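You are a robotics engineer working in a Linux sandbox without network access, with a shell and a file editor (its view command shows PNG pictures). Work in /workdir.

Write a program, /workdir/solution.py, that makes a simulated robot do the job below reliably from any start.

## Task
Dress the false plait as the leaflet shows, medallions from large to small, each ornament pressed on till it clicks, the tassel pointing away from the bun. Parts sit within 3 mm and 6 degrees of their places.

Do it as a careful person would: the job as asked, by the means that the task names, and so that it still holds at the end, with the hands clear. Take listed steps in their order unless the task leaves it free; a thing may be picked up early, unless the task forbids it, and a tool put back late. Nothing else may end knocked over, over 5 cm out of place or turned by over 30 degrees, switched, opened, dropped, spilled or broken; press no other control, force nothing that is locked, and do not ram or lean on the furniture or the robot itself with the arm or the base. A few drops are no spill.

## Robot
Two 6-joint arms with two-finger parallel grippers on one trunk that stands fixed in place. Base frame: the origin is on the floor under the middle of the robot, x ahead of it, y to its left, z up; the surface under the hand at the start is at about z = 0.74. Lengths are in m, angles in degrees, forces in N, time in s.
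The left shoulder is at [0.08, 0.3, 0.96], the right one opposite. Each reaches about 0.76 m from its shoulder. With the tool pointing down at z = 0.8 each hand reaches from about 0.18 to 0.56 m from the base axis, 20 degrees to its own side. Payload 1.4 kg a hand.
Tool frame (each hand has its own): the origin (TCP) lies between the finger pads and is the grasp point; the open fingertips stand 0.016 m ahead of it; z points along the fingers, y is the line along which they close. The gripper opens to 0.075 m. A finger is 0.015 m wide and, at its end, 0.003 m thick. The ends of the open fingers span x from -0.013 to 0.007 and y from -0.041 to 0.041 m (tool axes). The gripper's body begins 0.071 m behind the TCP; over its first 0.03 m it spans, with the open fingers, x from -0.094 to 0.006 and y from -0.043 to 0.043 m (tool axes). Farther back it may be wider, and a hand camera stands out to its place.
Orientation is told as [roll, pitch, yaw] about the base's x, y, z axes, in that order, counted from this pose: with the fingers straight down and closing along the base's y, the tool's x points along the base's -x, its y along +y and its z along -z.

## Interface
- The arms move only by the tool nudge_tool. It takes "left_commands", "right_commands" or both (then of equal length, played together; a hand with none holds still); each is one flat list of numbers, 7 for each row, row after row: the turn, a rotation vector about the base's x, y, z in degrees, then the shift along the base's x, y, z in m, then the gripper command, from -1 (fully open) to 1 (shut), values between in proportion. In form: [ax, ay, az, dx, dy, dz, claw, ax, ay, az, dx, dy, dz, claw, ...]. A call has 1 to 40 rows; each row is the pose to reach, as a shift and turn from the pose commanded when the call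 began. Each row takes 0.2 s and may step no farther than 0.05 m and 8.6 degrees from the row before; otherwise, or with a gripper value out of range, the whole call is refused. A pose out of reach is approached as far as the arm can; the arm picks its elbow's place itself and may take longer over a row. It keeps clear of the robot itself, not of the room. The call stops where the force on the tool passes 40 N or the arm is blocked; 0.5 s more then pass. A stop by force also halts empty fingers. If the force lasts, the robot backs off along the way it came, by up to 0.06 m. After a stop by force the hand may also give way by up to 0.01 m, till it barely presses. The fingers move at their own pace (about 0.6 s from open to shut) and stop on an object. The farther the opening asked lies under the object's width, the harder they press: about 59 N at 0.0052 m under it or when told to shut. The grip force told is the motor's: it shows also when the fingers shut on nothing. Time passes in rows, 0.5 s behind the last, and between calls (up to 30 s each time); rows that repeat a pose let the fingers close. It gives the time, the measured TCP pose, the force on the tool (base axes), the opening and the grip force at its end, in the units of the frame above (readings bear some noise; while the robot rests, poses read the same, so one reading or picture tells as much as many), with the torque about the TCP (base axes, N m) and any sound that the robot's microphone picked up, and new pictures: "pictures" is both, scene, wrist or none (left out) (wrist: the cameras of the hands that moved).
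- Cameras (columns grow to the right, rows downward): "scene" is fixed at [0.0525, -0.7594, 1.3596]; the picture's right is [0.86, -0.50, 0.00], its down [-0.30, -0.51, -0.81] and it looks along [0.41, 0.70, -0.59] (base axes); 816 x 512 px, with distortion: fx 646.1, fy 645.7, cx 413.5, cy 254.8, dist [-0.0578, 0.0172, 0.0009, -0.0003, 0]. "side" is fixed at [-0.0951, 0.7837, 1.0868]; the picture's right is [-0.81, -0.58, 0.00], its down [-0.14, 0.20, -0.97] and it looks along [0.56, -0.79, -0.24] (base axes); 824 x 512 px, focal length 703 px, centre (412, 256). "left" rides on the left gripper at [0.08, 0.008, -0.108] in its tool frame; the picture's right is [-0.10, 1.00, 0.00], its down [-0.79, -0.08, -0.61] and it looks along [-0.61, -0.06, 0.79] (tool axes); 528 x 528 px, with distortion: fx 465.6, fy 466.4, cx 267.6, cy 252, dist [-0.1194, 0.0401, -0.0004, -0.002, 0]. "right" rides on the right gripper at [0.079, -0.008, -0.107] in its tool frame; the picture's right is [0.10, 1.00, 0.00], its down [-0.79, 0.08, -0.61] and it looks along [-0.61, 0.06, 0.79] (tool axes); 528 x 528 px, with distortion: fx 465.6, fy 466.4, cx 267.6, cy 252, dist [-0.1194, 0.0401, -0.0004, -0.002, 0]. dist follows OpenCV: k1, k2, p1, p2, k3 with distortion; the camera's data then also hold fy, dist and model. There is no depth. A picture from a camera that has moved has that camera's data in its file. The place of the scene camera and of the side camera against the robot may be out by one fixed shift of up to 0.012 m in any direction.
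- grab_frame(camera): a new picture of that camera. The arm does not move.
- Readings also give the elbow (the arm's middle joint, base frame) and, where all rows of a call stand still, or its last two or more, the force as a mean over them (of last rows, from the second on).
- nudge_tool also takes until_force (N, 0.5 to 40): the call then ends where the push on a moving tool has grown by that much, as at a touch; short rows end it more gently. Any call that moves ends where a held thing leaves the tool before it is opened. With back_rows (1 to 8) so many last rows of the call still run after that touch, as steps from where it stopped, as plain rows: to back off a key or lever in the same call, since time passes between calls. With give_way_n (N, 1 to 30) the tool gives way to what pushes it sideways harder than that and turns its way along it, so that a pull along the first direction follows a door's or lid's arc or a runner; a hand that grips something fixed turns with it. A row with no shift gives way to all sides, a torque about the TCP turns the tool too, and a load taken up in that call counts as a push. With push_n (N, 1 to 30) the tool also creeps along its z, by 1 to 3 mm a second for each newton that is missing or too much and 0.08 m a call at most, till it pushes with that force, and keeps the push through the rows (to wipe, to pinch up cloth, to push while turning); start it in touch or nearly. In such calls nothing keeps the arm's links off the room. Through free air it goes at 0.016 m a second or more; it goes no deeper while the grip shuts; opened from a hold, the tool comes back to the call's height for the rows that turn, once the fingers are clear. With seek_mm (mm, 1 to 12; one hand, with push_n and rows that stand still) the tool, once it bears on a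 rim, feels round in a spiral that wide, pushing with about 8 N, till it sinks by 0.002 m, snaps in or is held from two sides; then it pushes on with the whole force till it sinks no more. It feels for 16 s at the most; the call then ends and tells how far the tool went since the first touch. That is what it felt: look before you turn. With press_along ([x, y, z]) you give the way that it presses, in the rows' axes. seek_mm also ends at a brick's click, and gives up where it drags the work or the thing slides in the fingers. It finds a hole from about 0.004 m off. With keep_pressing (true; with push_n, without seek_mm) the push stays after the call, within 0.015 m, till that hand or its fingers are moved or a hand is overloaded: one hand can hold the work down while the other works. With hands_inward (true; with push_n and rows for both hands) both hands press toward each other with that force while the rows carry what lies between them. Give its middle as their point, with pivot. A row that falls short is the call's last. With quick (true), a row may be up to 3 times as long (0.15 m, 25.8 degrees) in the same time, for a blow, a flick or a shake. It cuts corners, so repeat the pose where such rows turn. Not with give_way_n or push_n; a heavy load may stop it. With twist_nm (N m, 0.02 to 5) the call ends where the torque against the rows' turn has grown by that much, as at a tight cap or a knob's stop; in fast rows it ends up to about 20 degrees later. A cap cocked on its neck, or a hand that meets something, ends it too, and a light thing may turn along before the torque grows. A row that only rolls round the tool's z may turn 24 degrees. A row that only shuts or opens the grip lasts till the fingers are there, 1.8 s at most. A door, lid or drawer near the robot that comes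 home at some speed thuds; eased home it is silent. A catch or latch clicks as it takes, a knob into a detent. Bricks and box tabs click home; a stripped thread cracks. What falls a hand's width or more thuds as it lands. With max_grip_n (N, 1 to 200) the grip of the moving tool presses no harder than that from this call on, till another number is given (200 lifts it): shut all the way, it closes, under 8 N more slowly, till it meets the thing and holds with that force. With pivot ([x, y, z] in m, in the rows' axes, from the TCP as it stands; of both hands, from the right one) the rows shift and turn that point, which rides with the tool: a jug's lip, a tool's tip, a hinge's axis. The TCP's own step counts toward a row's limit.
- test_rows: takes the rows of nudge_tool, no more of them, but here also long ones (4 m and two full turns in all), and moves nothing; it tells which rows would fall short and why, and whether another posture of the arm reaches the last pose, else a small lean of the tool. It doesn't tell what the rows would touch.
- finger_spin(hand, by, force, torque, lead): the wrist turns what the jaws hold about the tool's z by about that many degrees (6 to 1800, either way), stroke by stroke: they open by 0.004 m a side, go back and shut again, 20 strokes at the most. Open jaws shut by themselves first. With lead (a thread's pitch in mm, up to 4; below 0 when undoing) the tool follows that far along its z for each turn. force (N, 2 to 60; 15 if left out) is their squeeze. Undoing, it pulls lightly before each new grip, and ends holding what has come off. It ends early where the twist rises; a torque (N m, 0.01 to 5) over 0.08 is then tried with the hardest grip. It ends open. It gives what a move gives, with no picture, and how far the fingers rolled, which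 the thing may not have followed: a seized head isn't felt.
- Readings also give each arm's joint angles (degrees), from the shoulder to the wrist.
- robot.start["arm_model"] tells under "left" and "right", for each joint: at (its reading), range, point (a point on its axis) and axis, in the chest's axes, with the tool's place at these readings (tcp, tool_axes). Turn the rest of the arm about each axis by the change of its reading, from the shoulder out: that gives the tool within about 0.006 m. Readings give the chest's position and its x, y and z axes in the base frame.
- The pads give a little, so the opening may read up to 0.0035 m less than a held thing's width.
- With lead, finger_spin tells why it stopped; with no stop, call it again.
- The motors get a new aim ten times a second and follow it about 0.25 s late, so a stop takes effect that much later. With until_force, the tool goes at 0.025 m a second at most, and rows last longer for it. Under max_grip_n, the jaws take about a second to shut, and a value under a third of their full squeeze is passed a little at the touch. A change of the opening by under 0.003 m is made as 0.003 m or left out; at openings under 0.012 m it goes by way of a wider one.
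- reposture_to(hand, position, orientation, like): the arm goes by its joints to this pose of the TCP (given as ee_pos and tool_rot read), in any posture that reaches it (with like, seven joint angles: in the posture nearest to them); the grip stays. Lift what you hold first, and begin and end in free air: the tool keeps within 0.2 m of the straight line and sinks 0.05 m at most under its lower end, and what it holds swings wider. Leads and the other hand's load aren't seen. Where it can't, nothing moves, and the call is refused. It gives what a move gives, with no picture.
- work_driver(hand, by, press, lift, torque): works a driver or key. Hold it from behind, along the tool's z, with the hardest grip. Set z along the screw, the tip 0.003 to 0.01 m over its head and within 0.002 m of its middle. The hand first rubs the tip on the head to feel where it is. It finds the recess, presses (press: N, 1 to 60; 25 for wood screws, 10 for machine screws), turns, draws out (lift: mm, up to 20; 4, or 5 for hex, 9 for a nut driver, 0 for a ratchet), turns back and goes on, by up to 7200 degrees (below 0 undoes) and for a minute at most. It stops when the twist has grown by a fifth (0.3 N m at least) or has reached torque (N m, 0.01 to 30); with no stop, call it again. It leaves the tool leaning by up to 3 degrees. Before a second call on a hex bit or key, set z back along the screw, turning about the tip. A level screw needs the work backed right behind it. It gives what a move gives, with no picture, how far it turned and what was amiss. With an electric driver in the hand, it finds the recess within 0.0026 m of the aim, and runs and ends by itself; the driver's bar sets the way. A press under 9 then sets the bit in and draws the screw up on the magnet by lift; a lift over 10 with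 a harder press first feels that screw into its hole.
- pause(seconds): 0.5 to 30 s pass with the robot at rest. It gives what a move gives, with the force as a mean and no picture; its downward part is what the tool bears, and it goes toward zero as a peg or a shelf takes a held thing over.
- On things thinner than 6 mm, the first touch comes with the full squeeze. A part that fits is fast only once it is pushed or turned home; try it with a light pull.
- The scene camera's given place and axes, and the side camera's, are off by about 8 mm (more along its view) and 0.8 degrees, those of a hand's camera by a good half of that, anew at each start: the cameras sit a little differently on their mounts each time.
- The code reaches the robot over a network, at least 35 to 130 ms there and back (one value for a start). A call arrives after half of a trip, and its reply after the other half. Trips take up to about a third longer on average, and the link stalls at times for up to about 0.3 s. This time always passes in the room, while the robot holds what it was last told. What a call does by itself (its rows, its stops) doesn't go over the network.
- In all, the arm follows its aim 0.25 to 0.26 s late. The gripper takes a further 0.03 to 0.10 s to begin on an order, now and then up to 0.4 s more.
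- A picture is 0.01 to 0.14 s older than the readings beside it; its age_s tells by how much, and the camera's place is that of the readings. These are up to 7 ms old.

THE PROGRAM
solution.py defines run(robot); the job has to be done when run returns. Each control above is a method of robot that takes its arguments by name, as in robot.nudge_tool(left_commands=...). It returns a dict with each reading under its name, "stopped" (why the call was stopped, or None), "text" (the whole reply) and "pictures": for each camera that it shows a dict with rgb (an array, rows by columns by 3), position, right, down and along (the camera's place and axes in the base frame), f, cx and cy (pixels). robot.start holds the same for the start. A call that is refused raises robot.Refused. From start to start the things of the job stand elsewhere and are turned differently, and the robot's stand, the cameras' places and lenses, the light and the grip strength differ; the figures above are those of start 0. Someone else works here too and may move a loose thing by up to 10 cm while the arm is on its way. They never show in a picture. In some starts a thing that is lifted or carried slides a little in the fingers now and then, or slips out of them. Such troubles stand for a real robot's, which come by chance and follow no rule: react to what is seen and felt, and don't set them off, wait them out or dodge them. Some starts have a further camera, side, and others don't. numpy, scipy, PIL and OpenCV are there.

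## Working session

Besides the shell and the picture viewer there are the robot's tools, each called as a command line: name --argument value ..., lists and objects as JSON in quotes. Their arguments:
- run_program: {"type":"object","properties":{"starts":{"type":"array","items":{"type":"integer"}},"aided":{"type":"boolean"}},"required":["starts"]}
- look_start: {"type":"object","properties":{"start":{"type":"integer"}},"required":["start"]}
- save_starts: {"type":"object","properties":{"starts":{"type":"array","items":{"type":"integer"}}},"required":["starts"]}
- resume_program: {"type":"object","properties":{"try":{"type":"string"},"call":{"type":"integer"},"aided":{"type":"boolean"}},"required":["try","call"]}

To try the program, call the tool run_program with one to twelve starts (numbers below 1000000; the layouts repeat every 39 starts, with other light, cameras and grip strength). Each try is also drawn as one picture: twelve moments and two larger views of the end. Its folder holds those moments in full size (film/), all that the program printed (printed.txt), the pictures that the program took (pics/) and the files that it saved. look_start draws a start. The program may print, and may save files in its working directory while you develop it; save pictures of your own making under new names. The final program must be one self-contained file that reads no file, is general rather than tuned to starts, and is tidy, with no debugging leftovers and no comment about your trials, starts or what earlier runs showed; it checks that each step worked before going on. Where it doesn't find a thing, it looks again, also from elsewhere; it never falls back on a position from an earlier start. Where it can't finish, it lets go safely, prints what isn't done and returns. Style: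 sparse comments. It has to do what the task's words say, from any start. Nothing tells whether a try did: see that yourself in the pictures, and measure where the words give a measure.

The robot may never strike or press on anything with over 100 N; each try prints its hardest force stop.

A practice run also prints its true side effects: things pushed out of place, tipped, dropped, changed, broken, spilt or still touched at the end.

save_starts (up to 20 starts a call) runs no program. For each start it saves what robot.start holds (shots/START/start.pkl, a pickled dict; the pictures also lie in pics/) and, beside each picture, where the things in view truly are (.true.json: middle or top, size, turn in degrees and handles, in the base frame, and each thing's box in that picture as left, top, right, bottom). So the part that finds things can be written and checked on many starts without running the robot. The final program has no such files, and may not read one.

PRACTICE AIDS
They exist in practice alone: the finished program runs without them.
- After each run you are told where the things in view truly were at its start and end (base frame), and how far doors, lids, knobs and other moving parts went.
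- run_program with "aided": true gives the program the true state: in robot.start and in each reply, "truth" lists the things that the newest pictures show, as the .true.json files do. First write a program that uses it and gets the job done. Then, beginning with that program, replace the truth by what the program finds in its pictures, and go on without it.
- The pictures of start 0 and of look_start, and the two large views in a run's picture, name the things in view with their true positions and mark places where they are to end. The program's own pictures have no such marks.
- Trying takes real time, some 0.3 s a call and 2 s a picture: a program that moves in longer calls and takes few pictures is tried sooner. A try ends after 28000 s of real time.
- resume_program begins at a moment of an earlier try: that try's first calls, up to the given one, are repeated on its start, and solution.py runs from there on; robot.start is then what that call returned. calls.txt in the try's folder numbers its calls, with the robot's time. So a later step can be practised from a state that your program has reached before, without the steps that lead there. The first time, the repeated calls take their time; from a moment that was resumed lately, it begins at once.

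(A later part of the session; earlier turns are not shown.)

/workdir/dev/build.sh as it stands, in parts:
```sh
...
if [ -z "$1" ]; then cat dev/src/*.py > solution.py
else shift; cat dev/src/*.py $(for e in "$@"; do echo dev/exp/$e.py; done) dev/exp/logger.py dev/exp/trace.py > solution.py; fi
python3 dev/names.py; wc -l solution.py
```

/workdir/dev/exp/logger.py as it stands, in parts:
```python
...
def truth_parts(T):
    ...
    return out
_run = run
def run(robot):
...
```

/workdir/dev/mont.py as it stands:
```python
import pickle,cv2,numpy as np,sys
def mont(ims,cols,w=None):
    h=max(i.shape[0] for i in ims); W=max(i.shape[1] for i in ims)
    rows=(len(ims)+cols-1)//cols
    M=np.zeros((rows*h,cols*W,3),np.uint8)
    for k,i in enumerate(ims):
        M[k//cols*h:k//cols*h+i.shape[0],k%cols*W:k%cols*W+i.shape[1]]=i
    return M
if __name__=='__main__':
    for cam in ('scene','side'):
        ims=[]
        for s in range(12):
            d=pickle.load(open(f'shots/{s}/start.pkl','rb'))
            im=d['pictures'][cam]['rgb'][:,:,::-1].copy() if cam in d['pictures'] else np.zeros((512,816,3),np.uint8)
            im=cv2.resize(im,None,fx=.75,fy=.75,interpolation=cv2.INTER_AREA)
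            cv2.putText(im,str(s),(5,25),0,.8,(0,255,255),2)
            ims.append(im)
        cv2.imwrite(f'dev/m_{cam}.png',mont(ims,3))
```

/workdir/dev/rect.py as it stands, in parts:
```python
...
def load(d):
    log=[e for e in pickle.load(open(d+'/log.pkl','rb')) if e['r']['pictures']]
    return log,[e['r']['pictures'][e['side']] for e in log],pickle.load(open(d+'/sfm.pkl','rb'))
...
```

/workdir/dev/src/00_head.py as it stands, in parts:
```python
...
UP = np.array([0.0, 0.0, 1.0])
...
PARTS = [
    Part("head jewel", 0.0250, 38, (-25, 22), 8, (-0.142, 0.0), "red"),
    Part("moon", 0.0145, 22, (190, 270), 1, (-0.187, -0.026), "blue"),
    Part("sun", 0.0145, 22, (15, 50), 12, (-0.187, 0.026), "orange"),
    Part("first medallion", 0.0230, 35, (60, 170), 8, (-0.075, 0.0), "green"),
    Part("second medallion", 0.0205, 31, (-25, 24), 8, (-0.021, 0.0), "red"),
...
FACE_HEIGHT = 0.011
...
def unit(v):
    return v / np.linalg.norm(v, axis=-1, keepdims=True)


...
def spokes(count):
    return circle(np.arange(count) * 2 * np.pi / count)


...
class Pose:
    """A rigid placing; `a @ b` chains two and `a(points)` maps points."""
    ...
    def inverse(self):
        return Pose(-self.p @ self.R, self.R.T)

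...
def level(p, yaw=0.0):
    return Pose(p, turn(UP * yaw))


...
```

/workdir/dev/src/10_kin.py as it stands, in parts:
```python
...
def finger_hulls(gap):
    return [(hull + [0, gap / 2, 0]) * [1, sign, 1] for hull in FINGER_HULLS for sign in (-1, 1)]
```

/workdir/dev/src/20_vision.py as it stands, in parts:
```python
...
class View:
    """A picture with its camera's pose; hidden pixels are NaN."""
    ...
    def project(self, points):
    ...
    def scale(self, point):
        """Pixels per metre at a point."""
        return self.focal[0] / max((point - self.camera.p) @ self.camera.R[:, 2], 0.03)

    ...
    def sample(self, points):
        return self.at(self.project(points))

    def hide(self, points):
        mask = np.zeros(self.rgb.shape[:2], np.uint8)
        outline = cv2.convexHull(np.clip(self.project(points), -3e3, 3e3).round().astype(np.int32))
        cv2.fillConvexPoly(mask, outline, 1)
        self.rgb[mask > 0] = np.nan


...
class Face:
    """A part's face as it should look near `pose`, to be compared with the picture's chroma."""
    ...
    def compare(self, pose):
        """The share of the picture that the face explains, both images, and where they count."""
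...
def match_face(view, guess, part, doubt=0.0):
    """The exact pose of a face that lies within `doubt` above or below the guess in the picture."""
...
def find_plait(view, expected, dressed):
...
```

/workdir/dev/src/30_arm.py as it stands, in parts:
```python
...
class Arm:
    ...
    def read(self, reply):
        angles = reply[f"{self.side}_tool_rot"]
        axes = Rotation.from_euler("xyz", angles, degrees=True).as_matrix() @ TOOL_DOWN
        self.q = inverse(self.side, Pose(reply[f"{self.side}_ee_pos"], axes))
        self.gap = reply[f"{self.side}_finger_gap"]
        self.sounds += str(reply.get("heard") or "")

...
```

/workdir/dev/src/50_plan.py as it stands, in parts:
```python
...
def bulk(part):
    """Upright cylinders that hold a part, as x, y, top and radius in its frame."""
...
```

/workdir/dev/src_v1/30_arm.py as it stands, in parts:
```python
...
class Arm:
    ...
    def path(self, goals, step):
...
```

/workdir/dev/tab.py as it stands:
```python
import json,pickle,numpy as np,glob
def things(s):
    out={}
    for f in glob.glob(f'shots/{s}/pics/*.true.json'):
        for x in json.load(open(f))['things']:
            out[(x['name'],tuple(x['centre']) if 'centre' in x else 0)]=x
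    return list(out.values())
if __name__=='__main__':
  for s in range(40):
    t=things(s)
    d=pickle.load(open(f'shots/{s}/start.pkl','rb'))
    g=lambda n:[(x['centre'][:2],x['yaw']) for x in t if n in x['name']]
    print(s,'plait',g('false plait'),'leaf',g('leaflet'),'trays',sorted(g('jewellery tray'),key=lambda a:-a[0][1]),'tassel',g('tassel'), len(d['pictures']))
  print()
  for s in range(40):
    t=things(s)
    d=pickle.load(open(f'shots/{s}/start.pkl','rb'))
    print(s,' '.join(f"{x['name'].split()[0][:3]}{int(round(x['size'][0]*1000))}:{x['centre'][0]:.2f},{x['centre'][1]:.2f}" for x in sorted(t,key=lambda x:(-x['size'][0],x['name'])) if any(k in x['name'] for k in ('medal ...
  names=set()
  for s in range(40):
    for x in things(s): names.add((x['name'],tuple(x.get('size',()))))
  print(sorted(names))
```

```bash
cd /workdir && cat dev/moves.py; cat dev/pics.py; python3 - <<'E'
import pickle
L=[e for e in pickle.load(open('runs/016_start0/log.pkl','rb')) if e[0]!='note']
for i in range(68,88):
    n,kw,r=L[i]
    k={a:(len(b)//7 if 'commands' in a else b) for a,b in kw.items()}
    if n=='grab_frame': print(i,n); continue
    print(i,n,k,r['time_s'],r['right_ee_pos'],r['right_ft_force'],r['right_finger_gap'],r['right_grip_force'],r['stopped'],r.get('heard'))
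print(L[78][2]['text'][:900])
E
```

```text
import sys;sys.path.insert(0,'dev')
from t3 import *
def qof(r,s): return inverse(s,Pose(r[s+'_ee_pos'],Rotation.from_euler('xyz',r[s+'_tool_rot'],degrees=True).as_matrix()@TOOL_DOWN))
def moves(run):
    log=pickle.load(open(f'runs/{run}/log.pkl','rb')); st=log[0][2]
    q={s:qof(st,s) for s in SHOULDER_Y}; aim={s:forward(s,q[s])[0] for s in q}; out=[]
    for i,(n,kw,r) in enumerate(log):
        if n!='nudge_tool' or isinstance(r,str): continue
        s='left' if 'left_commands' in kw else 'right'
        rows=np.reshape(kw[s+'_commands'],(-1,7)); P=[aim[s].moved(x[3:6],np.radians(x[:3])) for x in rows]
        A=np.array([inverse(s,p) for p in P]); q1=qof(r,s)
        out.append(dict(i=i,side=s,q0=q[s],A=A,q1=q1,r=r,kw=kw,claw=rows[-1,6])); q[s]=q1; aim[s]=forward(s,q1)[0] if r['stopped'] else P[-1]
    return out
if __name__=='__main__':
    a,b=map(int,sys.argv[2:4])
    for m in moves(sys.argv[1]):
        if a<=m['i']<b:
            s=m['side'];print(m['i'],len(m['A']),'mv',np.degrees(m['A'][-1]-m['q0']).round(1),'err',np.degrees(m['q1']-m['A'][-1]).round(2),(forward(s,m['q1'])[0](PINCH)*1e3).round(1),np.round(m['r'][s+'_ft_force']),m['r'].get('heard',''))
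import sys,pickle,cv2,numpy as np;sys.path.insert(0,'dev')
from mont import mont
def pics(run):
    log=pickle.load(open(f'runs/{run}/log.pkl','rb')); out=[]
    for i,(n,kw,r) in enumerate(log):
        if n=='grab_frame': out.append((i,r['pictures'][kw['camera']]))
    return out
if __name__=='__main__':
    P=pics(sys.argv[1]); sel=eval('np.r_['+sys.argv[2]+']') if len(sys.argv)>2 else range(len(P))
    sc=float(sys.argv[3]) if len(sys.argv)>3 else .75
    ims=[]
    for k in sel:
        if k>=len(P): break
        im=cv2.resize(P[k][1]['rgb'][:,:,::-1].copy(),None,fx=sc,fy=sc,interpolation=cv2.INTER_AREA if sc<1 else cv2.INTER_CUBIC); cv2.putText(im,f'{k%len(P)}/{P[k][0]}',(4,im.shape[0]-8),0,.7,(0,255,255),2); ims.append(im)
    print(len(P)); cv2.imwrite('dev/a.png',mont(ims,min(len(ims),int(1600/(528*sc)))))
68 nudge_tool {'right_commands': 2} 122.1 [0.3335, 0.1899, 0.8068] [0.5, 0.4, 0.2] 0.0278 59.0 None None
69 nudge_tool {'right_commands': 2} 123.1 [0.3336, 0.1888, 0.8031] [-2.0, -2.6, -0.1] 0.0278 59.3 None None
70 nudge_tool {'right_commands': 2} 124.1 [0.3341, 0.1896, 0.8006] [-3.0, -5.0, -0.5] 0.0278 59.3 None None
71 nudge_tool {'right_commands': 10} 126.7 [0.3322, 0.1887, 0.7976] [-0.6, 0.4, 15.2] 0.0278 59.1 None None
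72 nudge_tool {'right_commands': 3} 127.9 [0.3327, 0.1879, 0.797] [1.5, 1.3, 17.9] 0.0278 59.6 None None
73 nudge_tool {'right_commands': 3} 129.1 [0.3322, 0.1866, 0.7956] [0.7, -0.2, 20.6] 0.0278 59.0 None None
74 nudge_tool {'right_commands': 3} 130.2 [0.3312, 0.1859, 0.7948] [-1.4, -3.0, 22.3] 0.0278 59.2 None None
75 nudge_tool {'right_commands': 3} 131.4 [0.3289, 0.1841, 0.7912] [-3.0, -5.1, 24.7] 0.0278 58.6 None None
76 nudge_tool {'right_commands': 3} 132.9 [0.3327, 0.1894, 0.7993] [-0.3, -1.4, 2.6] 0.0278 59.1 stopped in row 3 (right hand): the arm was blocked; the commanded pose is now the measured one None
77 nudge_tool {'right_commands': 6} 134.7 [0.3327, 0.1897, 0.8001] [-0.6, -1.4, 2.1] 0.0278 58.9 None None
78 nudge_tool {'right_commands': 2} 135.7 [0.3327, 0.1897, 0.8001] [0.6, -0.9, 2.8] 0.0278 58.9 None None
79 nudge_tool {'right_commands': 3, 'push_n': 24, 'seek_mm': 5, 'press_along': [0, 0, -1]} 154.7 [0.335, 0.1919, 0.792] [-7.6, -12.4, 20.6] 0.0278 59.1 None None
80 nudge_tool {'right_commands': 6} 156.4 [0.3353, 0.1916, 0.7892] [-7.0, -10.9, 27.1] 0.0278 59.2 None snap
81 nudge_tool {'right_commands': 2} 157.4 [0.3352, 0.1917, 0.7882] [-8.7, -13.6, 29.5] 0.0278 59.1 None None
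82 grab_frame
83 nudge_tool {'right_commands': 3} 158.4 [0.3416, 0.2012, 0.7906] [-0.2, -1.6, 0.7] 0.0318 0.6 stopped in row 1 (right hand): the force on the tool passed its limit at 40 N (the readings are from after the stop); the commanded pose is now the measured one None
84 nudge_tool {'right_commands': 11} 161.2 [0.3349, 0.191, 0.833] [0.7, 1.8, -0.1] 0.0357 0.0 None None
85 grab_frame
86 nudge_tool {'right_commands': 31} 168.8 [0.3412, -0.3651, 0.9082] [-1.4, -0.3, -0.1] 0.0357 0.1 None None
87 grab_frame
time_s: 135.7
left_ee_pos: [0.3057, 0.3802, 0.9514]
left_tool_rot: [1.4, -7.4, 0.2]
left_ft_force: [-0.2, -0.8, 0.8]
left_moment: [-0.01, -0.03, -0.01]
left_finger_gap: 0.075
left_grip_force: 0.2
left_joint angles: [-15.9, -0.4, 0.0, 110.7, 62.2, 89.4, -15.6]
left_elbow: [0.077, 0.3051, 1.2239]
right_ee_pos: [0.3327, 0.1897, 0.8001]
right_tool_rot: [-0.1, -28.4, 56.2]
right_ft_force: [0.6, -0.9, 2.8]
right_moment: [0.03, 0.0, -0.02]
right_finger_gap: 0.0278
right_grip_force: 58.9
right_joint angles: [61.3, 57.5, 0.0, 62.2, 32.0, 92.4, 4.4]
right_elbow: [0.177, -0.0871, 1.1022]
right joints allow a turn about the tool's z of: [110.0, -120.0]
chest position: [-0.0002, 0.0001, 0.9601]
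chest axes: [[1.0, 0.0, 0.0], [0.0, 1.0, 0.0], [0.0, 0.0, 1.0]]
stops so far: 1
```

```bash
cd /workdir && python3 - <<'E'
import pickle,glob
for run in sorted(glob.glob('runs/01[1-6]*')):
  try: L=[e for e in pickle.load(open(run+'/log.pkl','rb')) if e[0]!='note']
  except Exception as e: continue
  for i,(n,kw,r) in enumerate(L):
    if 'seek_mm' in kw and not isinstance(r,str):
        s='left' if 'left_commands' in kw else 'right'
        print(run,i,r['time_s']-L[i-1][2]['time_s'],L[i-1][2].get(s+'_ee_pos'),r[s+'_ee_pos'],r[s+'_ft_force'])
        print('   ',[l for l in r['text'].split('\n') if not l.startswith(('left_','right_','chest','time_s','right joints','left joints'))])
        print('   keys',[k for k in r if not k.startswith(('left_','right_','chest'))])
        print('   next',L[i+1][2].get(s+'_ee_pos'),L[i+1][2].get(s+'_ft_force'))
E
python3 dev/pics.py 016_start0 14:20 1
```

```text
runs/014_start0 39 10.299999999999997 [0.3572, 0.1458, 0.8006] [0.3596, 0.1498, 0.7954] [1.3, 1.8, 3.0]
    ['the right tool went since the first touch: [0.0027, 0.0038, -0.0053]', 'heard: snap', 'stops so far: 1', 'stopped in row 3 (right hand): it sank and bears again, or is held from two sides; the commanded pose is now the measured one']
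   keys ['stopped', 'text', 'time_s', "right joints allow a turn about the tool's z of", 'the right tool went since the first touch', 'heard', 'stops so far', 'stopped in row 3 (right hand)', 'truth', 'pictures']
   next [0.3596, 0.1498, 0.7958] [1.1, 2.2, 1.7]
runs/016_start0 79 19.0 [0.3327, 0.1897, 0.8001] [0.335, 0.1919, 0.792] [-7.6, -12.4, 20.6]
    ['the right tool went since the first touch: [0.0018, 0.0022, -0.0044]', 'stops so far: 1']
   keys ['stopped', 'text', 'time_s', "right joints allow a turn about the tool's z of", 'the right tool went since the first touch', 'stops so far', 'truth', 'pictures']
   next [0.3353, 0.1916, 0.7892] [-7.0, -10.9, 27.1]
runs/016_start3 81 13.599999999999994 [0.4102, 0.0511, 0.8012] [0.4151, 0.0497, 0.7954] [0.1, 2.0, 4.1]
    ['the right tool went since the first touch: [0.0034, -0.0003, -0.0053]', 'heard: snap', 'stopped in row 3 (right hand): it sank and bears again, or is held from two sides; the commanded pose is now the measured one']
   keys ['stopped', 'text', 'time_s', "right joints allow a turn about the tool's z of", 'the right tool went since the first touch', 'heard', 'stopped in row 3 (right hand)', 'truth', 'pictures']
   next [0.4149, 0.0498, 0.7958] [1.6, 1.2, 2.3]
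42
```

View /workdir/dev/a.png

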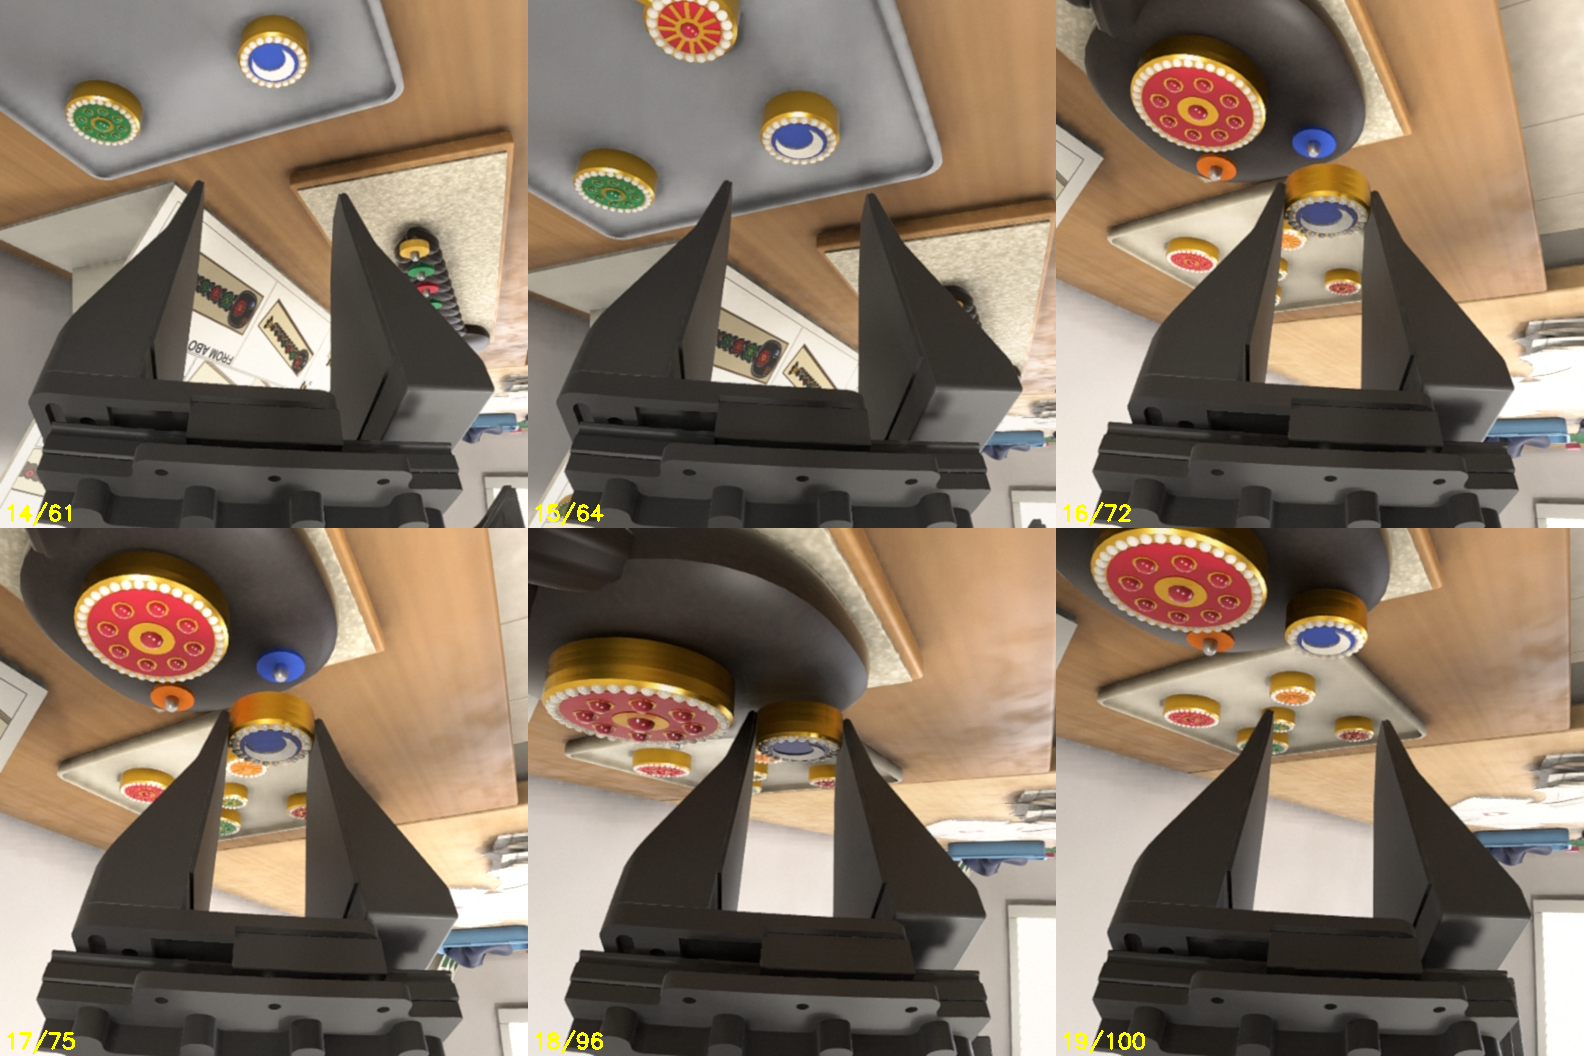

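```bash
cd /workdir && cat dev/t3.py | head -30; cat dev/ed.py; grep "true sun" runs/016_start0/out.txt; python3 - <<'E'
import pickle
L=pickle.load(open('runs/016_start0/log.pkl','rb'))
r=L[75][2]; T=r['truth']
for x in (T['things'] if isinstance(T,dict) else T): print({k:v for k,v in x.items() if k!='box'})
print([k for k in r])
E
```

```text
import sys,pickle,time,glob;sys.path.insert(0,'dev')
from tab import things
for f in sorted(glob.glob('dev/src/[012]*.py')): exec(compile(open(f).read(),f,'exec'))
np.set_printoptions(precision=2,suppress=True,linewidth=200)
def truth_parts(T):
    out={}
    for x in T:
        n=x['name']
        if 'centre' not in x: continue
        c=np.array(x['centre'],float)
        if 'tassel' in n: p=TASSEL; c-=.021*circle(np.radians(x['yaw']))
        elif 'moon' in n: p=MOON
        elif 'sun' in n: p=PARTS[2]
        elif 'head' in n: p=PARTS[0]
        elif 'medallion' in n: p=min(PARTS[3:8],key=lambda p:abs(2*p.radius-x['size'][0]))
        else: continue
        c[2]=x['foot_top_z'][0]+FACE_HEIGHT
        out[p]=level(c,np.radians(x['yaw']))
    return out
def campose(p): return Pose(p['position'],np.array([p['right'],p['down'],p['along']]).T)
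if __name__=='__main__':
    res={p:[] for p in PARTS}; miss={p:[] for p in PARTS}; t0=time.time()
    for s in range(40):
        d=pickle.load(open(f'shots/{s}/start.pkl','rb')); T=truth_parts(things(s))
        for side in ('left','right'):
            v=View(d['pictures'][side],campose(d['pictures'][side]))
            tool=Pose(d[side+'_ee_pos'],Rotation.from_euler('xyz',d[side+'_tool_rot'],degrees=True).as_matrix()@TOOL_DOWN)
            for h in finger_hulls(.075): v.hide(tool(h))
            c=v.on_plane([[264,230]],.7545)[0]
            F=find_parts(v,level(c),.2,PARTS)
import glob
def rep(name,a,b):
    p=glob.glob(f'/workdir/dev/*/{name}*.py'); p=[x for x in p if '_v' not in x.split('/')[-2]][0]; s=open(p).read(); assert s.count(a)==1,(s.count(a),a); open(p,'w').write(s.replace(a,b))
def between(name,a,z,b):
    p=glob.glob(f'/workdir/dev/*/{name}*.py'); p=[x for x in p if '_v' not in x.split('/')[-2]][0]; s=open(p).read(); i=s.index(a); j=s.index(z,i+1) if z else len(s); open(p,'w').write(s[:i]+b+s[j:])
true sun [ 0.5 -1.7  0.2  0.   0.   0. ] 0
{'name': 'false plait', 'centre': [0.355, 0.005, 0.759], 'size': [0.44, 0.125, 0.038], 'yaw': -93.0, 'tilt': 0, 'foot_top_z': [0.74, 0.778]}
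{'name': 'large head jewel', 'centre': [0.362, 0.147, 0.779], 'size': [0.05, 0.05, 0.011], 'yaw': -93.0, 'tilt': 0, 'foot_top_z': [0.773, 0.784]}
{'name': 'sun ornament', 'centre': [0.414, 0.293, 0.75], 'size': [0.029, 0.029, 0.011], 'yaw': -89.0, 'tilt': 0, 'foot_top_z': [0.745, 0.756]}
{'name': 'moon ornament', 'centre': [0.334, 0.18, 0.81], 'size': [0.029, 0.029, 0.011], 'yaw': -93.0, 'tilt': 1, 'foot_top_z': [0.804, 0.816]}
{'name': 'large medallion', 'centre': [0.499, 0.382, 0.75], 'size': [0.046, 0.046, 0.011], 'yaw': -89.0, 'tilt': 0, 'foot_top_z': [0.745, 0.756]}
{'name': 'large medallion', 'centre': [0.501, 0.297, 0.75], 'size': [0.041, 0.041, 0.011], 'yaw': -89.0, 'tilt': 0, 'foot_top_z': [0.745, 0.756]}
{'name': 'medium medallion', 'centre': [0.466, -0.31, 0.75], 'size': [0.036, 0.036, 0.011], 'yaw': -90.0, 'tilt': 0, 'foot_top_z': [0.745, 0.756]}
{'name': 'small medallion', 'centre': [0.412, 0.383, 0.75], 'size': [0.031, 0.031, 0.011], 'yaw': -89.0, 'tilt': 0, 'foot_top_z': [0.745, 0.756]}
{'name': 'small medallion', 'centre': [0.455, 0.339, 0.75], 'size': [0.026, 0.026, 0.011], 'yaw': -89.0, 'tilt': 0, 'foot_top_z': [0.745, 0.756]}
{'name': 'plait tassel', 'centre': [0.381, -0.388, 0.754], 'size': [0.068, 0.055, 0.018], 'yaw': -90.0, 'tilt': 0, 'foot_top_z': [0.745, 0.763]}
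{'name': 'jewellery tray', 'centre': [0.458, 0.339, 0.745], 'size': [0.185, 0.185, 0.011], 'yaw': -89.0, 'tilt': 0, 'foot_top_z': [0.74, 0.751]}
{'name': 'plait leaflet', 'centre': [0.572, -0.026, 0.873], 'size': [0.42, 0.193, 0.265], 'yaw': -90.0, 'tilt': 0, 'foot_top_z': [0.74, 1.005]}
{'name': 'folded uniform t-shirt', 'centre': [0.19, 0.655, 0.771], 'size': [0.189, 0.229, 0.021], 'yaw': -89.0, 'tilt': 0, 'foot_top_z': [0.758, 0.783]}
{'name': 'folded uniform t-shirt', 'centre': [0.193, 0.659, 0.75], 'size': [0.189, 0.229, 0.021], 'yaw': -91.0, 'tilt': 0, 'foot_top_z': [0.738, 0.762]}
['stopped', 'text', 'taken', 'truth', 'pictures']
```

```bash
cd /workdir && sed -n 76,84p runs/016_start0/calls.txt | cut -c1-160; cp -r dev/src dev/src_v2; cat > solution.py <<'E'
def run(robot):
    def show(r): print(r['time_s'], r['right_ee_pos'], r['right_ft_force'], r['right_moment'], r['right_finger_gap'], r['stopped'], r.get('heard'))
    r = robot.start; show(r)
    try:
        r = robot.reposture_to(hand='right', position=r['right_ee_pos'], orientation=r['right_tool_rot'], like=r['right_joint angles']); show(r); print(r['text'][-300:])
    except robot.Refused as e: print(e)
    show(robot.nudge_tool(right_commands=[0,0,0,0,0,0,1]*3))
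    r = robot.nudge_tool(right_commands=[0,0,0,0,0,0,1]*3, push_n=27, press_along=[0,0,-1]); show(r); print(r['text'][-200:])
    show(robot.nudge_tool(right_commands=[0,0,0,0,0,0,1]*3))
    r=robot.nudge_tool(right_commands=[0,0,0,0,0,-.001,1,0,0,0,0,0,-.002,1,0,0,0,0,0,-.003,1,0,0,0,0,0,-.004,1,0,0,0,0,0,-.005,1], until_force=0.5); show(r)
    show(robot.nudge_tool(right_commands=[0,0,0,0,0,0,1]*3))
E
```

```text
76 132.9 s nudge_tool
77 134.7 s nudge_tool
78 135.7 s nudge_tool
79 154.7 s nudge_tool
80 156.4 s nudge_tool
81 157.4 s nudge_tool
82 157.5 s grab_frame
83 158.4 s nudge_tool
84 161.2 s nudge_tool
```

resume_program --try "016_start0" --call 79 --aided true

```text
start 0: the program ran to its end; ended at 162 s after 6 calls; force stops 0; side effects: fp moon is still touched; picture: runs/017_start0/film.png
truly, at the start (base frame, m): false plait middle [0.355, 0.006, 0.759], turned -93.0 degrees; large head jewel middle [0.461, -0.395, 0.75], turned -90.0 degrees; sun ornament middle [0.414, 0.293, 0.75], turned -89.0 degrees; moon ornament middle [0.374, -0.31, 0.75], turned -90.0 degrees; large medallion middle [0.499, 0.382, 0.75], turned -89.0 degrees; large medallion middle [0.501, 0.297, 0.75], turned -89.0 degrees; medium medallion middle [0.466, -0.31, 0.75], turned -90.0 degrees; small medallion middle [0.412, 0.383, 0.75], turned -89.0 degrees; small medallion middle [0.455, 0.339, 0.75], turned -89.0 degrees; plait tassel middle [0.381, -0.388, 0.754], turned -90.0 degrees; jewellery tray middle [0.458, 0.339, 0.745], turned -89.0 degrees; jewellery tray middle [0.421, -0.355, 0.745], turned -90.0 degrees; school bottle middle [0.318, -0.63, 0.813], turned -90.0 degrees; plait leaflet middle [0.572, -0.026, 0.873], turned -90.0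 degrees; folded uniform t-shirt middle [0.19, 0.655, 0.771], turned -89.0 degrees; folded uniform t-shirt middle [0.193, 0.659, 0.75], turned -91.0 degrees
truly, at the end (base frame, m): false plait middle [0.355, 0.005, 0.759], turned -92.0 degrees; large head jewel middle [0.361, 0.146, 0.779], turned -92.0 degrees; sun ornament middle [0.414, 0.293, 0.75], turned -89.0 degrees; moon ornament middle [0.337, 0.192, 0.78], turned -92.0 degrees; large medallion middle [0.499, 0.382, 0.75], turned -89.0 degrees; large medallion middle [0.501, 0.297, 0.75], turned -89.0 degrees; medium medallion middle [0.466, -0.31, 0.75], turned -90.0 degrees; small medallion middle [0.412, 0.383, 0.75], turned -89.0 degrees; small medallion middle [0.455, 0.339, 0.75], turned -89.0 degrees; plait tassel middle [0.381, -0.388, 0.754], turned -90.0 degrees; jewellery tray middle [0.458, 0.339, 0.745], turned -89.0 degrees; plait leaflet middle [0.572, -0.026, 0.873], turned -90.0 degrees; folded uniform t-shirt middle [0.19, 0.655, 0.771], turned -89.0 degrees; folded uniform t-shirt middle [0.193, 0.659, 0.75], turned -91.0 degrees
154.7 [0.3348, 0.1918, 0.7918] [-7.7, -11.1, 20.7] [-0.09, 0.11, 0.0] 0.0278 None None
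155.5 [0.3356, 0.1926, 0.7953] [-1.1, -1.3, 3.9] [0.01, -0.02, 0.01] 0.0278 None None
[0.01, -0.02, 0.01]
right_finger_gap: 0.0278
right_grip_force: 59.1
right_joint angles: [60.9, 54.0, 0.0, 72.1, 20.0, 91.6, 4.3]
right_elbow: [0.174, -0.0959, 1.1149]
chest position: [-0.0003, -0.0, 0.9601]
chest axes: [[1.0, 0.0, 0.0001], [0.0, 1.0, 0.0001], [-0.0001, -0.0001, 1.0]]
stops so far: 1
156.7 [0.3356, 0.1927, 0.7957] [-0.2, -1.2, 4.4] [0.03, -0.01, 0.01] 0.0278 None None
157.9 [0.3355, 0.1927, 0.795] [-0.5, -2.2, 7.3] [-0.13, 0.07, 0.0] 0.0278 None None
]
right joints allow a turn about the tool's z of: [110.0, -120.0]
chest position: [-0.0003, -0.0, 0.9601]
chest axes: [[1.0, 0.0, 0.0001], [0.0, 1.0, 0.0001], [-0.0001, -0.0001, 1.0]]
stops so far: 1
159.1 [0.3355, 0.1928, 0.795] [-0.9, -1.5, 7.9] [-0.12, 0.15, 0.01] 0.0278 None None
160.4 [0.3356, 0.1928, 0.7958] [-1.9, -4.3, 3.1] [0.05, 0.04, 0.0] 0.0278 stopped in row 4 (right hand): the force on the tool changed by as much as was asked; the commanded pose now lies on the row's line, as far along as the tool got None
161.6 [0.3356, 0.1927, 0.7962] [-0.7, -1.9, 3.0] [0.01, -0.05, -0.01] 0.0278 None None
```

```bash
cd /workdir
cat > dev/t21.py <<'E'
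# held part: error of sighting and of pre-grasp estimate, relative to the plait, in ray coordinates
import sys;sys.path.insert(0,'dev')
from t3 import *
exec(open('dev/exp/logger.py').read().split('_run = run')[0])
P=lambda d: Pose(d['p'],d['R'])
def looks(run):
    log=pickle.load(open(f'runs/{run}/log.pkl','rb')); T={}
    for i,e in enumerate(log):
        if e[0]=='note' and e[1]=='look':
            r=log[i-1][2]; T.update(truth_parts(r['truth']) if 'truth' in r else {}); k=e[2]
            v=View(r['pictures'][k['side']],P(k['tool'])@P(k['mount']))
            for h in finger_hulls(k['gap']): v.hide(P(k['tool'])(h))
            yield k,v,dict(T)
def held(run):
    last=None
    for k,v,T in looks(run):
        if k['by']=='bring' and k['hold']:
            if last!='bring': pre=P(k['hold'])
            yield k,v,T,PARTS[k['dressed']],pre
        last=k['by']
if __name__=='__main__':
  out=[]
  for run in sys.argv[1:]:
    for k,v,T,part,pre in held(run):
        tool=P(k['tool']); v0=View.__new__(View); v0.__dict__=dict(v.__dict__); v0.rgb=v.rgb.copy()
        s=match_face(v,tool@P(k['hold']),part,.008)
        if s is None: print(run,k['n'],'none'); continue
        for x,y,top,radius in bulk(part) if 'bulk' in globals() else [(0,0,.003,part.radius)]:
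            rim=spokes(24)*(radius+.001); v.hide(s.pose(np.vstack([rim+[x,y,top],rim+[x,y,-FACE_HEIGHT]])))
        pl=find_plait(v,P(k['map']['plait']),PARTS[:k['dressed']])
        if pl is None: continue
        true=pl.pose@T['plait'].inverse()@T[part]
        ray=unit(true.p-v.camera.p); lat=unit(np.cross(UP,ray)); B=np.array([ray,lat,np.cross(ray,lat)])
        print(run,k['n'],k['side'],part.name[:6].ljust(6),'%.2f'%s.support,'elev %.0f'%np.degrees(np.arcsin(-ray[2])),'sight',(B@(s.pose.p-true.p)*1e3).round(1),'pre',(B@((tool@pre).p-true.p)*1e3).round(1),'sd',(np.sqrt(np.diag(B@s.covariance[:3,:3]@B.T))*1e3).round(1))
        out.append((run,k['n'],PARTS.index(part),v0.rgb,{a:(vars(b) if a=='camera' else b) for a,b in vars(v0).items() if a!='rgb'},vars(true),vars(s.pose),vars(tool@pre)))
  pickle.dump(out,open('dev/t21.pkl','wb'))
E
python3 dev/t21.py 016_start0 016_start3
```

```text
016_start0 10 right head j 0.93 elev 38 sight [ 2.2 -0.1  1. ] pre [-0.7 -0.2  0.9] sd [0.8 0.1 0.1]
016_start0 11 right head j 0.93 elev 37 sight [1.9 0.2 0.9] pre [-1.1  0.1  0.8] sd [0.8 0.1 0.1]
016_start0 16 right moon   0.95 elev 30 sight [ 6.4 -0.3  0.4] pre [ 1.6 -0.8  0.1] sd [1.  0.1 0. ]
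016_start0 17 right moon   0.94 elev 29 sight [ 7.5 -1.2 -0.1] pre [ 2.  -1.7 -0.3] sd [1.1 0.1 0. ]
016_start0 24 left sun    0.91 elev 33 sight [-1.6 -0.1 -1. ] pre [-1.1  0.  -1.7] sd [1.  0.1 0. ]
016_start0 25 left sun    0.92 elev 33 sight [-2.4  0.5 -0.8] pre [-1.6  0.6 -1.5] sd [1. 0. 0.]
016_start0 30 left first  0.94 elev 34 sight [ 1.5  0.4 -0. ] pre [ 1.4  0.5 -0.1] sd [0.7 0.  0. ]
016_start0 31 left first  0.93 elev 34 sight [1.3 0.1 0.3] pre [1.2 0.2 0.2] sd [0.7 0.  0. ]
016_start0 36 left second 0.83 elev 32 sight [ 1.6 -0.4  0.3] pre [-1.1 -0.2 -0.2] sd [1.2 0.1 0.1]
016_start0 37 left second 0.83 elev 33 sight [2.8 0.2 0.6] pre [-0.7  0.4 -0. ] sd [1.3 0.1 0.1]
016_start3 10 right head j 0.94 elev 35 sight [-0.8 -0.2 -0.4] pre [-0.7 -0.4 -0.6] sd [0.6 0.1 0. ]
016_start3 11 right head j 0.94 elev 35 sight [-0.7 -0.3  0. ] pre [-0.6 -0.5 -0.2] sd [0.6 0.1 0. ]
016_start3 16 right moon   0.90 elev 35 sight [ 4.4 -1.  -0.5] pre [ 1.8 -1.2 -0.4] sd [1.  0.1 0.1]
016_start3 17 right moon   0.91 elev 34 sight [ 4.9 -0.7 -1.5] pre [ 1.4 -1.  -1.2] sd [1.  0.1 0. ]
016_start3 24 left sun    0.88 elev 36 sight [-0.3 -1.4 -0.5] pre [-1.2 -1.4 -0.9] sd [1.2 0.1 0. ]
016_start3 25 left sun    0.86 elev 37 sight [-0.7 -1.   1. ] pre [-1.9 -1.1  0.6] sd [1.3 0.1 0.1]
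016_start3 30 left first  0.94 elev 36 sight [ 1.  -0.8  0.4] pre [-0.7 -0.7  0.2] sd [0.6 0.  0. ]
016_start3 31 left first  0.94 elev 36 sight [ 1.7 -0.7  0.4] pre [ 0.  -0.6  0.2] sd [0.6 0.  0. ]
016_start3 36 left second 0.78 elev 30 sight [ 3.3  0.  -0.2] pre [-1.3  0.  -0.2] sd [1.5 0.1 0.1]
016_start3 37 left second 0.77 elev 31 sight [3.4 0.8 0.7] pre [-2.1  0.8  0.7] sd [1.6 0.1 0.1]
016_start3 42 right third  0.86 elev 35 sight [ 1.4  0.1 -0. ] pre [ 1.3 -0.  -0.1] sd [0.9 0.1 0. ]
016_start3 43 right third  0.85 elev 35 sight [1.  0.4 0. ] pre [ 1.   0.2 -0. ] sd [0.9 0.1 0. ]
016_start3 48 left fourth 0.76 elev 36 sight [1.4 0.2 0.1] pre [0.3 0.2 0.4] sd [1.5 0.1 0.1]
016_start3 49 left fourth 0.77 elev 36 sight [ 1.5  1.  -0.5] pre [ 0.   1.  -0.2] sd [1.5 0.1 0.1]
016_start3 53 right fourth 0.83 elev 34 sight [ 2.9 -0.4 -0.1] pre [ 0.5 -0.5  0.7] sd [1.4 0.1 0.1]
016_start3 54 right fourth 0.84 elev 35 sight [2.2 0.3 0.5] pre [-0.1  0.2  1.3] sd [1.3 0.1 0.1]
016_start3 59 left fifth  0.85 elev 37 sight [ 0.1 -0.4  1.7] pre [ 0.2 -0.3  1.8] sd [1.2 0.  0. ]
016_start3 60 left fifth  0.84 elev 37 sight [-0.1  0.3  1.4] pre [0.2 0.4 1.5] sd [1.3 0.  0. ]
016_start3 64 right fifth  0.85 elev 35 sight [ 0.6 -0.2  0.6] pre [ 0.8 -0.3  0.7] sd [1.1 0.  0. ]
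016_start3 65 right fifth  0.86 elev 36 sight [1.5 0.1 0.6] pre [1.6 0.  0.7] sd [1. 0. 0.]
016_start3 70 right tassel 0.85 elev 42 sight [-0.5  0.1  0.3] pre [-1.8  0.  -1.1] sd [1.1 0.  0. ]
016_start3 71 right tassel 0.87 elev 44 sight [-1.6  0.3  1.1] pre [-2.6  0.2 -0.3] sd [1.1 0.  0. ]
```

```bash
cd /workdir && cat > dev/t22.py <<'E'
import sys;sys.path.insert(0,'dev')
from t3 import *
from mont import mont
P=lambda d: Pose(d['p'],d['R'])
def cases(f='dev/t21.pkl'):
    for run,n,pi,rgb,vv,true,seen,pre in pickle.load(open(f,'rb')):
        v=View.__new__(View); v.__dict__=dict(vv); v.camera=P(vv['camera']); v.rgb=rgb
        yield run,n,PARTS[pi],v,P(true),P(seen),P(pre)
if __name__=='__main__':
    C=list(cases()); ims=[]
    for i in eval(sys.argv[1]):
        run,n,part,v,true,seen,pre=C[i]
        f=Face(v,seen,part,1.1); sc,a,b,known=f.compare(seen)
        def ch(c):
            y=130; r=y+c[...,0]/2+c[...,1]/3; g=y-c[...,0]/2+c[...,1]/3; bl=y-2*c[...,1]/3
            return np.dstack([bl,g,r])*known[...,None]
        c=v.project(seen.p).round().astype(int); h=int(part.radius*v.scale(seen.p)*1.15)
        row=[np.nan_to_num(v.rgb[c[1]-h:c[1]+h,c[0]-h:c[0]+h,::-1]),np.nan_to_num(v.sample(seen(f.points)))[...,::-1],ch(a),ch(b),ch(3*(a-b))]
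        ims+=[cv2.resize(x.clip(0,255).astype(np.uint8),(290,290),interpolation=cv2.INTER_CUBIC) for x in row]
    cv2.imwrite('dev/a.png',mont(ims,5))
E
python3 dev/t22.py "[3,13,19,22]"
```

```text
(no output)
```

View /workdir/dev/a.png

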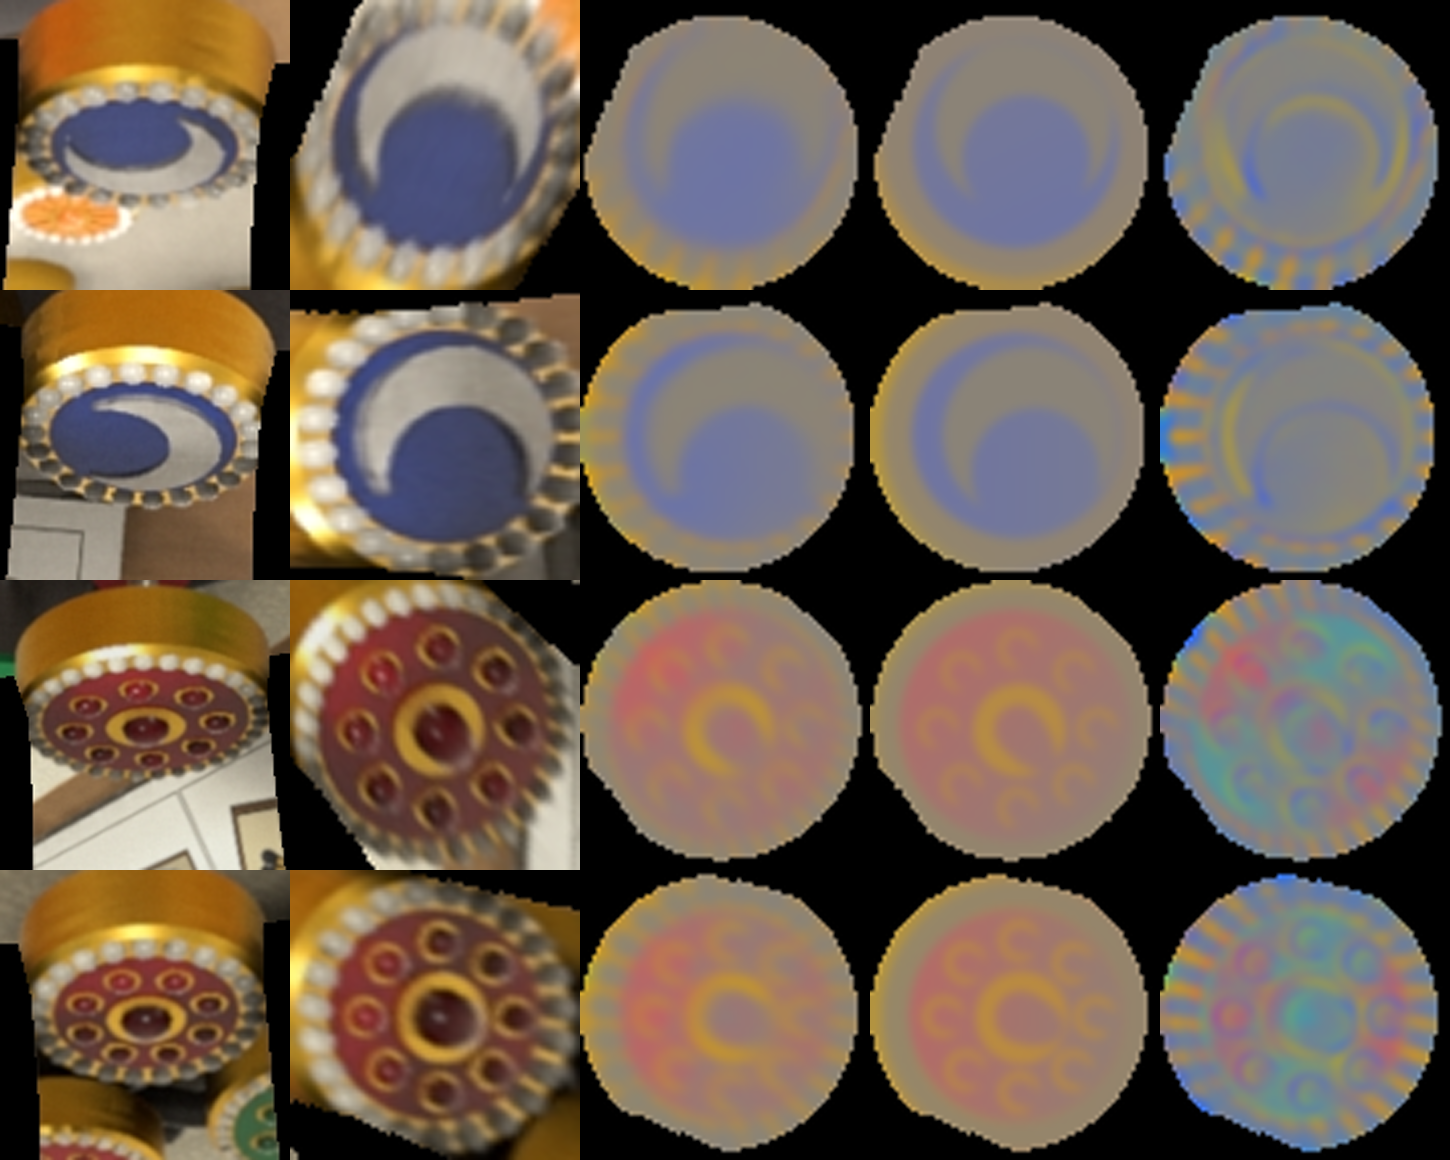

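```bash
cd /workdir && cat dev/t17.py | head -40; echo ------; cat dev/t18.py
```

```text
# collect pictures with >=3 lying parts; camera by PnP on bearings -> true range / tilt for each sighting
import sys;sys.path.insert(0,'dev')
from t9 import *
from scipy.optimize import least_squares
out=[]
def add(tag,v,T,F):
    F={p:s for p,s in F.items() if p in T}
    if len(F)<3: return
    def res(x):
        M=Pose(x[:3],turn(x[3:])); r=[]
        for p,s in F.items():
            t=M(T[p].p-c)+c-v.camera.p; d=s.pose.p-v.camera.p
            r+=list(np.cross(t,unit(d))/.0003)+list((M.R[:,2]-s.pose.R[:,2])[:2]/.02)
        return r
    c=np.mean([T[p].p for p in F],0); o=least_squares(res,np.zeros(6),x_scale=.01); M=Pose(o.x[:3],turn(o.x[3:]))
    if o.cost<15: out.append((tag,vars(v)|dict(camera=vars(v.camera),rgb=v.rgb.astype(np.float16)),[(PARTS.index(p),vars(s.pose),np.linalg.norm(M(T[p].p-c)+c-v.camera.p),M.R[:,2]) for p,s in F.items()]))
for s in (0,5,7,14):
    log=pickle.load(open(f'runs/010_start{s}/log.pkl','rb'))
    for i,(n,tag,kw) in enumerate(log):
        if n=='note' and tag=='pic' and not kw['held']:
            _,k,r=log[i-1]; tool=Pose(**kw['tool']); v=View(r['pictures'][k['camera']],tool@Pose(**kw['mount']))
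            for h in finger_hulls(kw['gap']): v.hide(tool(h))
            T=truth_parts(r['truth']['things'] if isinstance(r['truth'],dict) else r['truth'])
            if len(T)>=3: add((s,k['camera']),v,T,find_parts(v,level(kw['at']['p']),.13,list(T)))
for s in range(40):
    d=pickle.load(open(f'shots/{s}/start.pkl','rb')); T=truth_parts(things(s))
    for side,ks in (('left',(3,4,6,7,2)),('right',(0,1,5,8))):
        v=View(d['pictures'][side],campose(d['pictures'][side]))
        tool=Pose(d[side+'_ee_pos'],Rotation.from_euler('xyz',d[side+'_tool_rot'],degrees=True).as_matrix()@TOOL_DOWN)
        for h in finger_hulls(.075): v.hide(tool(h))
        add((s,side),v,T,find_parts(v,level(np.mean([T[PARTS[k]].p for k in ks],0)),.1,[PARTS[k] for k in ks]))
pickle.dump(out,open('dev/t17.pkl','wb'));print(len(out))
------
import sys;sys.path.insert(0,'dev')
from t3 import *
import t3
D=pickle.load(open('dev/t17.pkl','rb'))
def ev():
    R={}
    for tag,vv,L in D:
        v=View.__new__(View); vars(v).update(vv,camera=Pose(**vv['camera']),rgb=vv['rgb'].astype(np.float32))
        for k,p,d,n in L:
            s=t3.match_face(v,Pose(**p),PARTS[k])
            if not s: continue
            ray=s.pose.p-v.camera.p; ax=unit(np.cross(n,ray))
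            R.setdefault((k,d>.3),[]).append((100*(np.linalg.norm(ray)/d-1),np.degrees(np.cross(n,s.pose.R[:,2])@ax),s.support))
    for k in range(9): print(PARTS[k].name[:6].ljust(6),*['| n%2d range %5.1f +-%.1f tilt %5.1f +-%.1f sc %.2f'%(len(E),E[:,0].mean(),E[:,0].std(),E[:,1].mean(),E[:,1].std(),E[:,2].mean()) for f in (False,True) if (k,f) in R for E in [np.array(R[k,f])]])
if __name__=='__main__': ev()
```

```bash
cd /workdir && python3 - <<'E'
import sys;sys.path.insert(0,'dev')
from t3 import *
own=('false plait','jewel','ornament','medallion','plait tassel','plait leaflet')
for s in range(39):
    T=things(s); pl=[x for x in T if x['name']=='false plait'][0]; c=np.array(pl['centre'])
    o=[]
    for x in T:
        if 'centre' not in x or any(k in x['name'] for k in own): continue
        C=level(x['centre'],np.radians(x['yaw']))(np.array([(a,b,0) for a in(-.5,.5) for b in (-.5,.5)])*x['size'])
        dy=C[:,1]-c[1]; near=dy[np.abs(dy).argmin()]
        if abs(near)<.62 and x['foot_top_z'][1]>.79: o.append('%s x%.2f..%.2f dy%.3f top%.2f'%(x['name'][:16],C[:,0].min(),C[:,0].max(),near,x['foot_top_z'][1]))
    if o: print(s,c[:2],o)
E
```

```text
0 [0.35 0.01] ['school bottle x0.29..0.35 dy-0.608 top0.89']
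1 [ 0.32 -0.11] ['school bottle x0.24..0.30 dy-0.595 top0.89']
2 [ 0.42 -0.01] ['school bottle x0.34..0.40 dy-0.589 top0.89']
3 [ 0.45 -0.15] ['school bottle x0.34..0.40 dy-0.605 top0.89']
4 [ 0.51 -0.16] ['school bottle x0.44..0.50 dy-0.592 top0.89']
5 [0.36 0.05] ['school bottle x0.29..0.35 dy-0.604 top0.89']
6 [ 0.43 -0.01] ['school bottle x0.34..0.40 dy-0.591 top0.89']
7 [ 0.41 -0.09] ['school bottle x0.29..0.35 dy-0.608 top0.89']
8 [0.49 0.06] ['school bottle x0.44..0.50 dy-0.613 top0.89']
9 [ 0.38 -0.1 ] ['school bottle x0.29..0.35 dy-0.599 top0.89']
11 [ 0.51 -0.09] ['school bottle x0.39..0.45 dy-0.611 top0.89']
12 [ 0.44 -0.04] ['school bottle x0.34..0.40 dy-0.614 top0.89']
13 [ 0.32 -0.09] ['school bottle x0.24..0.30 dy-0.610 top0.89']
14 [ 0.32 -0.  ] ['school bottle x0.24..0.30 dy-0.600 top0.89', 'bottle leaflet x0.37..0.56 dy-0.548 top1.00']
17 [ 0.47 -0.06] ['school bottle x0.39..0.45 dy-0.594 top0.89']
18 [ 0.4  -0.01] ['school bottle x0.34..0.40 dy-0.592 top0.89']
19 [0.41 0.  ] ['school bottle x0.34..0.40 dy-0.604 top0.89']
20 [ 0.5 -0.1] ['school bottle x0.39..0.45 dy-0.600 top0.89']
21 [0.44 0.01] ['school bottle x0.34..0.40 dy-0.610 top0.89']
22 [ 0.31 -0.04] ['school bottle x0.24..0.30 dy-0.614 top0.89']
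23 [ 0.41 -0.01] ['school bottle x0.34..0.40 dy-0.591 top0.89']
24 [ 0.41 -0.06] ['school bottle x0.34..0.40 dy-0.589 top0.89']
25 [ 0.33 -0.06] ['school bottle x0.24..0.30 dy-0.592 top0.89']
26 [ 0.5  -0.06] ['school bottle x0.39..0.45 dy-0.590 top0.89']
27 [0.39 0.01] ['school bottle x0.29..0.35 dy-0.614 top0.89']
28 [ 0.46 -0.04] ['school bottle x0.39..0.45 dy-0.608 top0.89']
29 [ 0.36 -0.1 ] ['school bottle x0.29..0.35 dy-0.604 top0.89']
30 [0.42 0.05] ['school bottle x0.34..0.40 dy-0.606 top0.89']
31 [0.49 0.01] ['school bottle x0.39..0.45 dy-0.611 top0.89']
32 [0.48 0.04] ['school bottle x0.39..0.45 dy-0.588 top0.89']
33 [0.41 0.06] ['school bottle x0.34..0.40 dy-0.614 top0.89']
34 [0.5  0.06] ['school bottle x0.39..0.45 dy-0.616 top0.89']
35 [ 0.43 -0.01] ['school bottle x0.34..0.40 dy-0.594 top0.89']
36 [ 0.49 -0.06] ['school bottle x0.39..0.45 dy-0.589 top0.89']
37 [0.43 0.04] ['school bottle x0.34..0.40 dy-0.596 top0.89']
38 [ 0.41 -0.05] ['school bottle x0.34..0.40 dy-0.605 top0.89']
```

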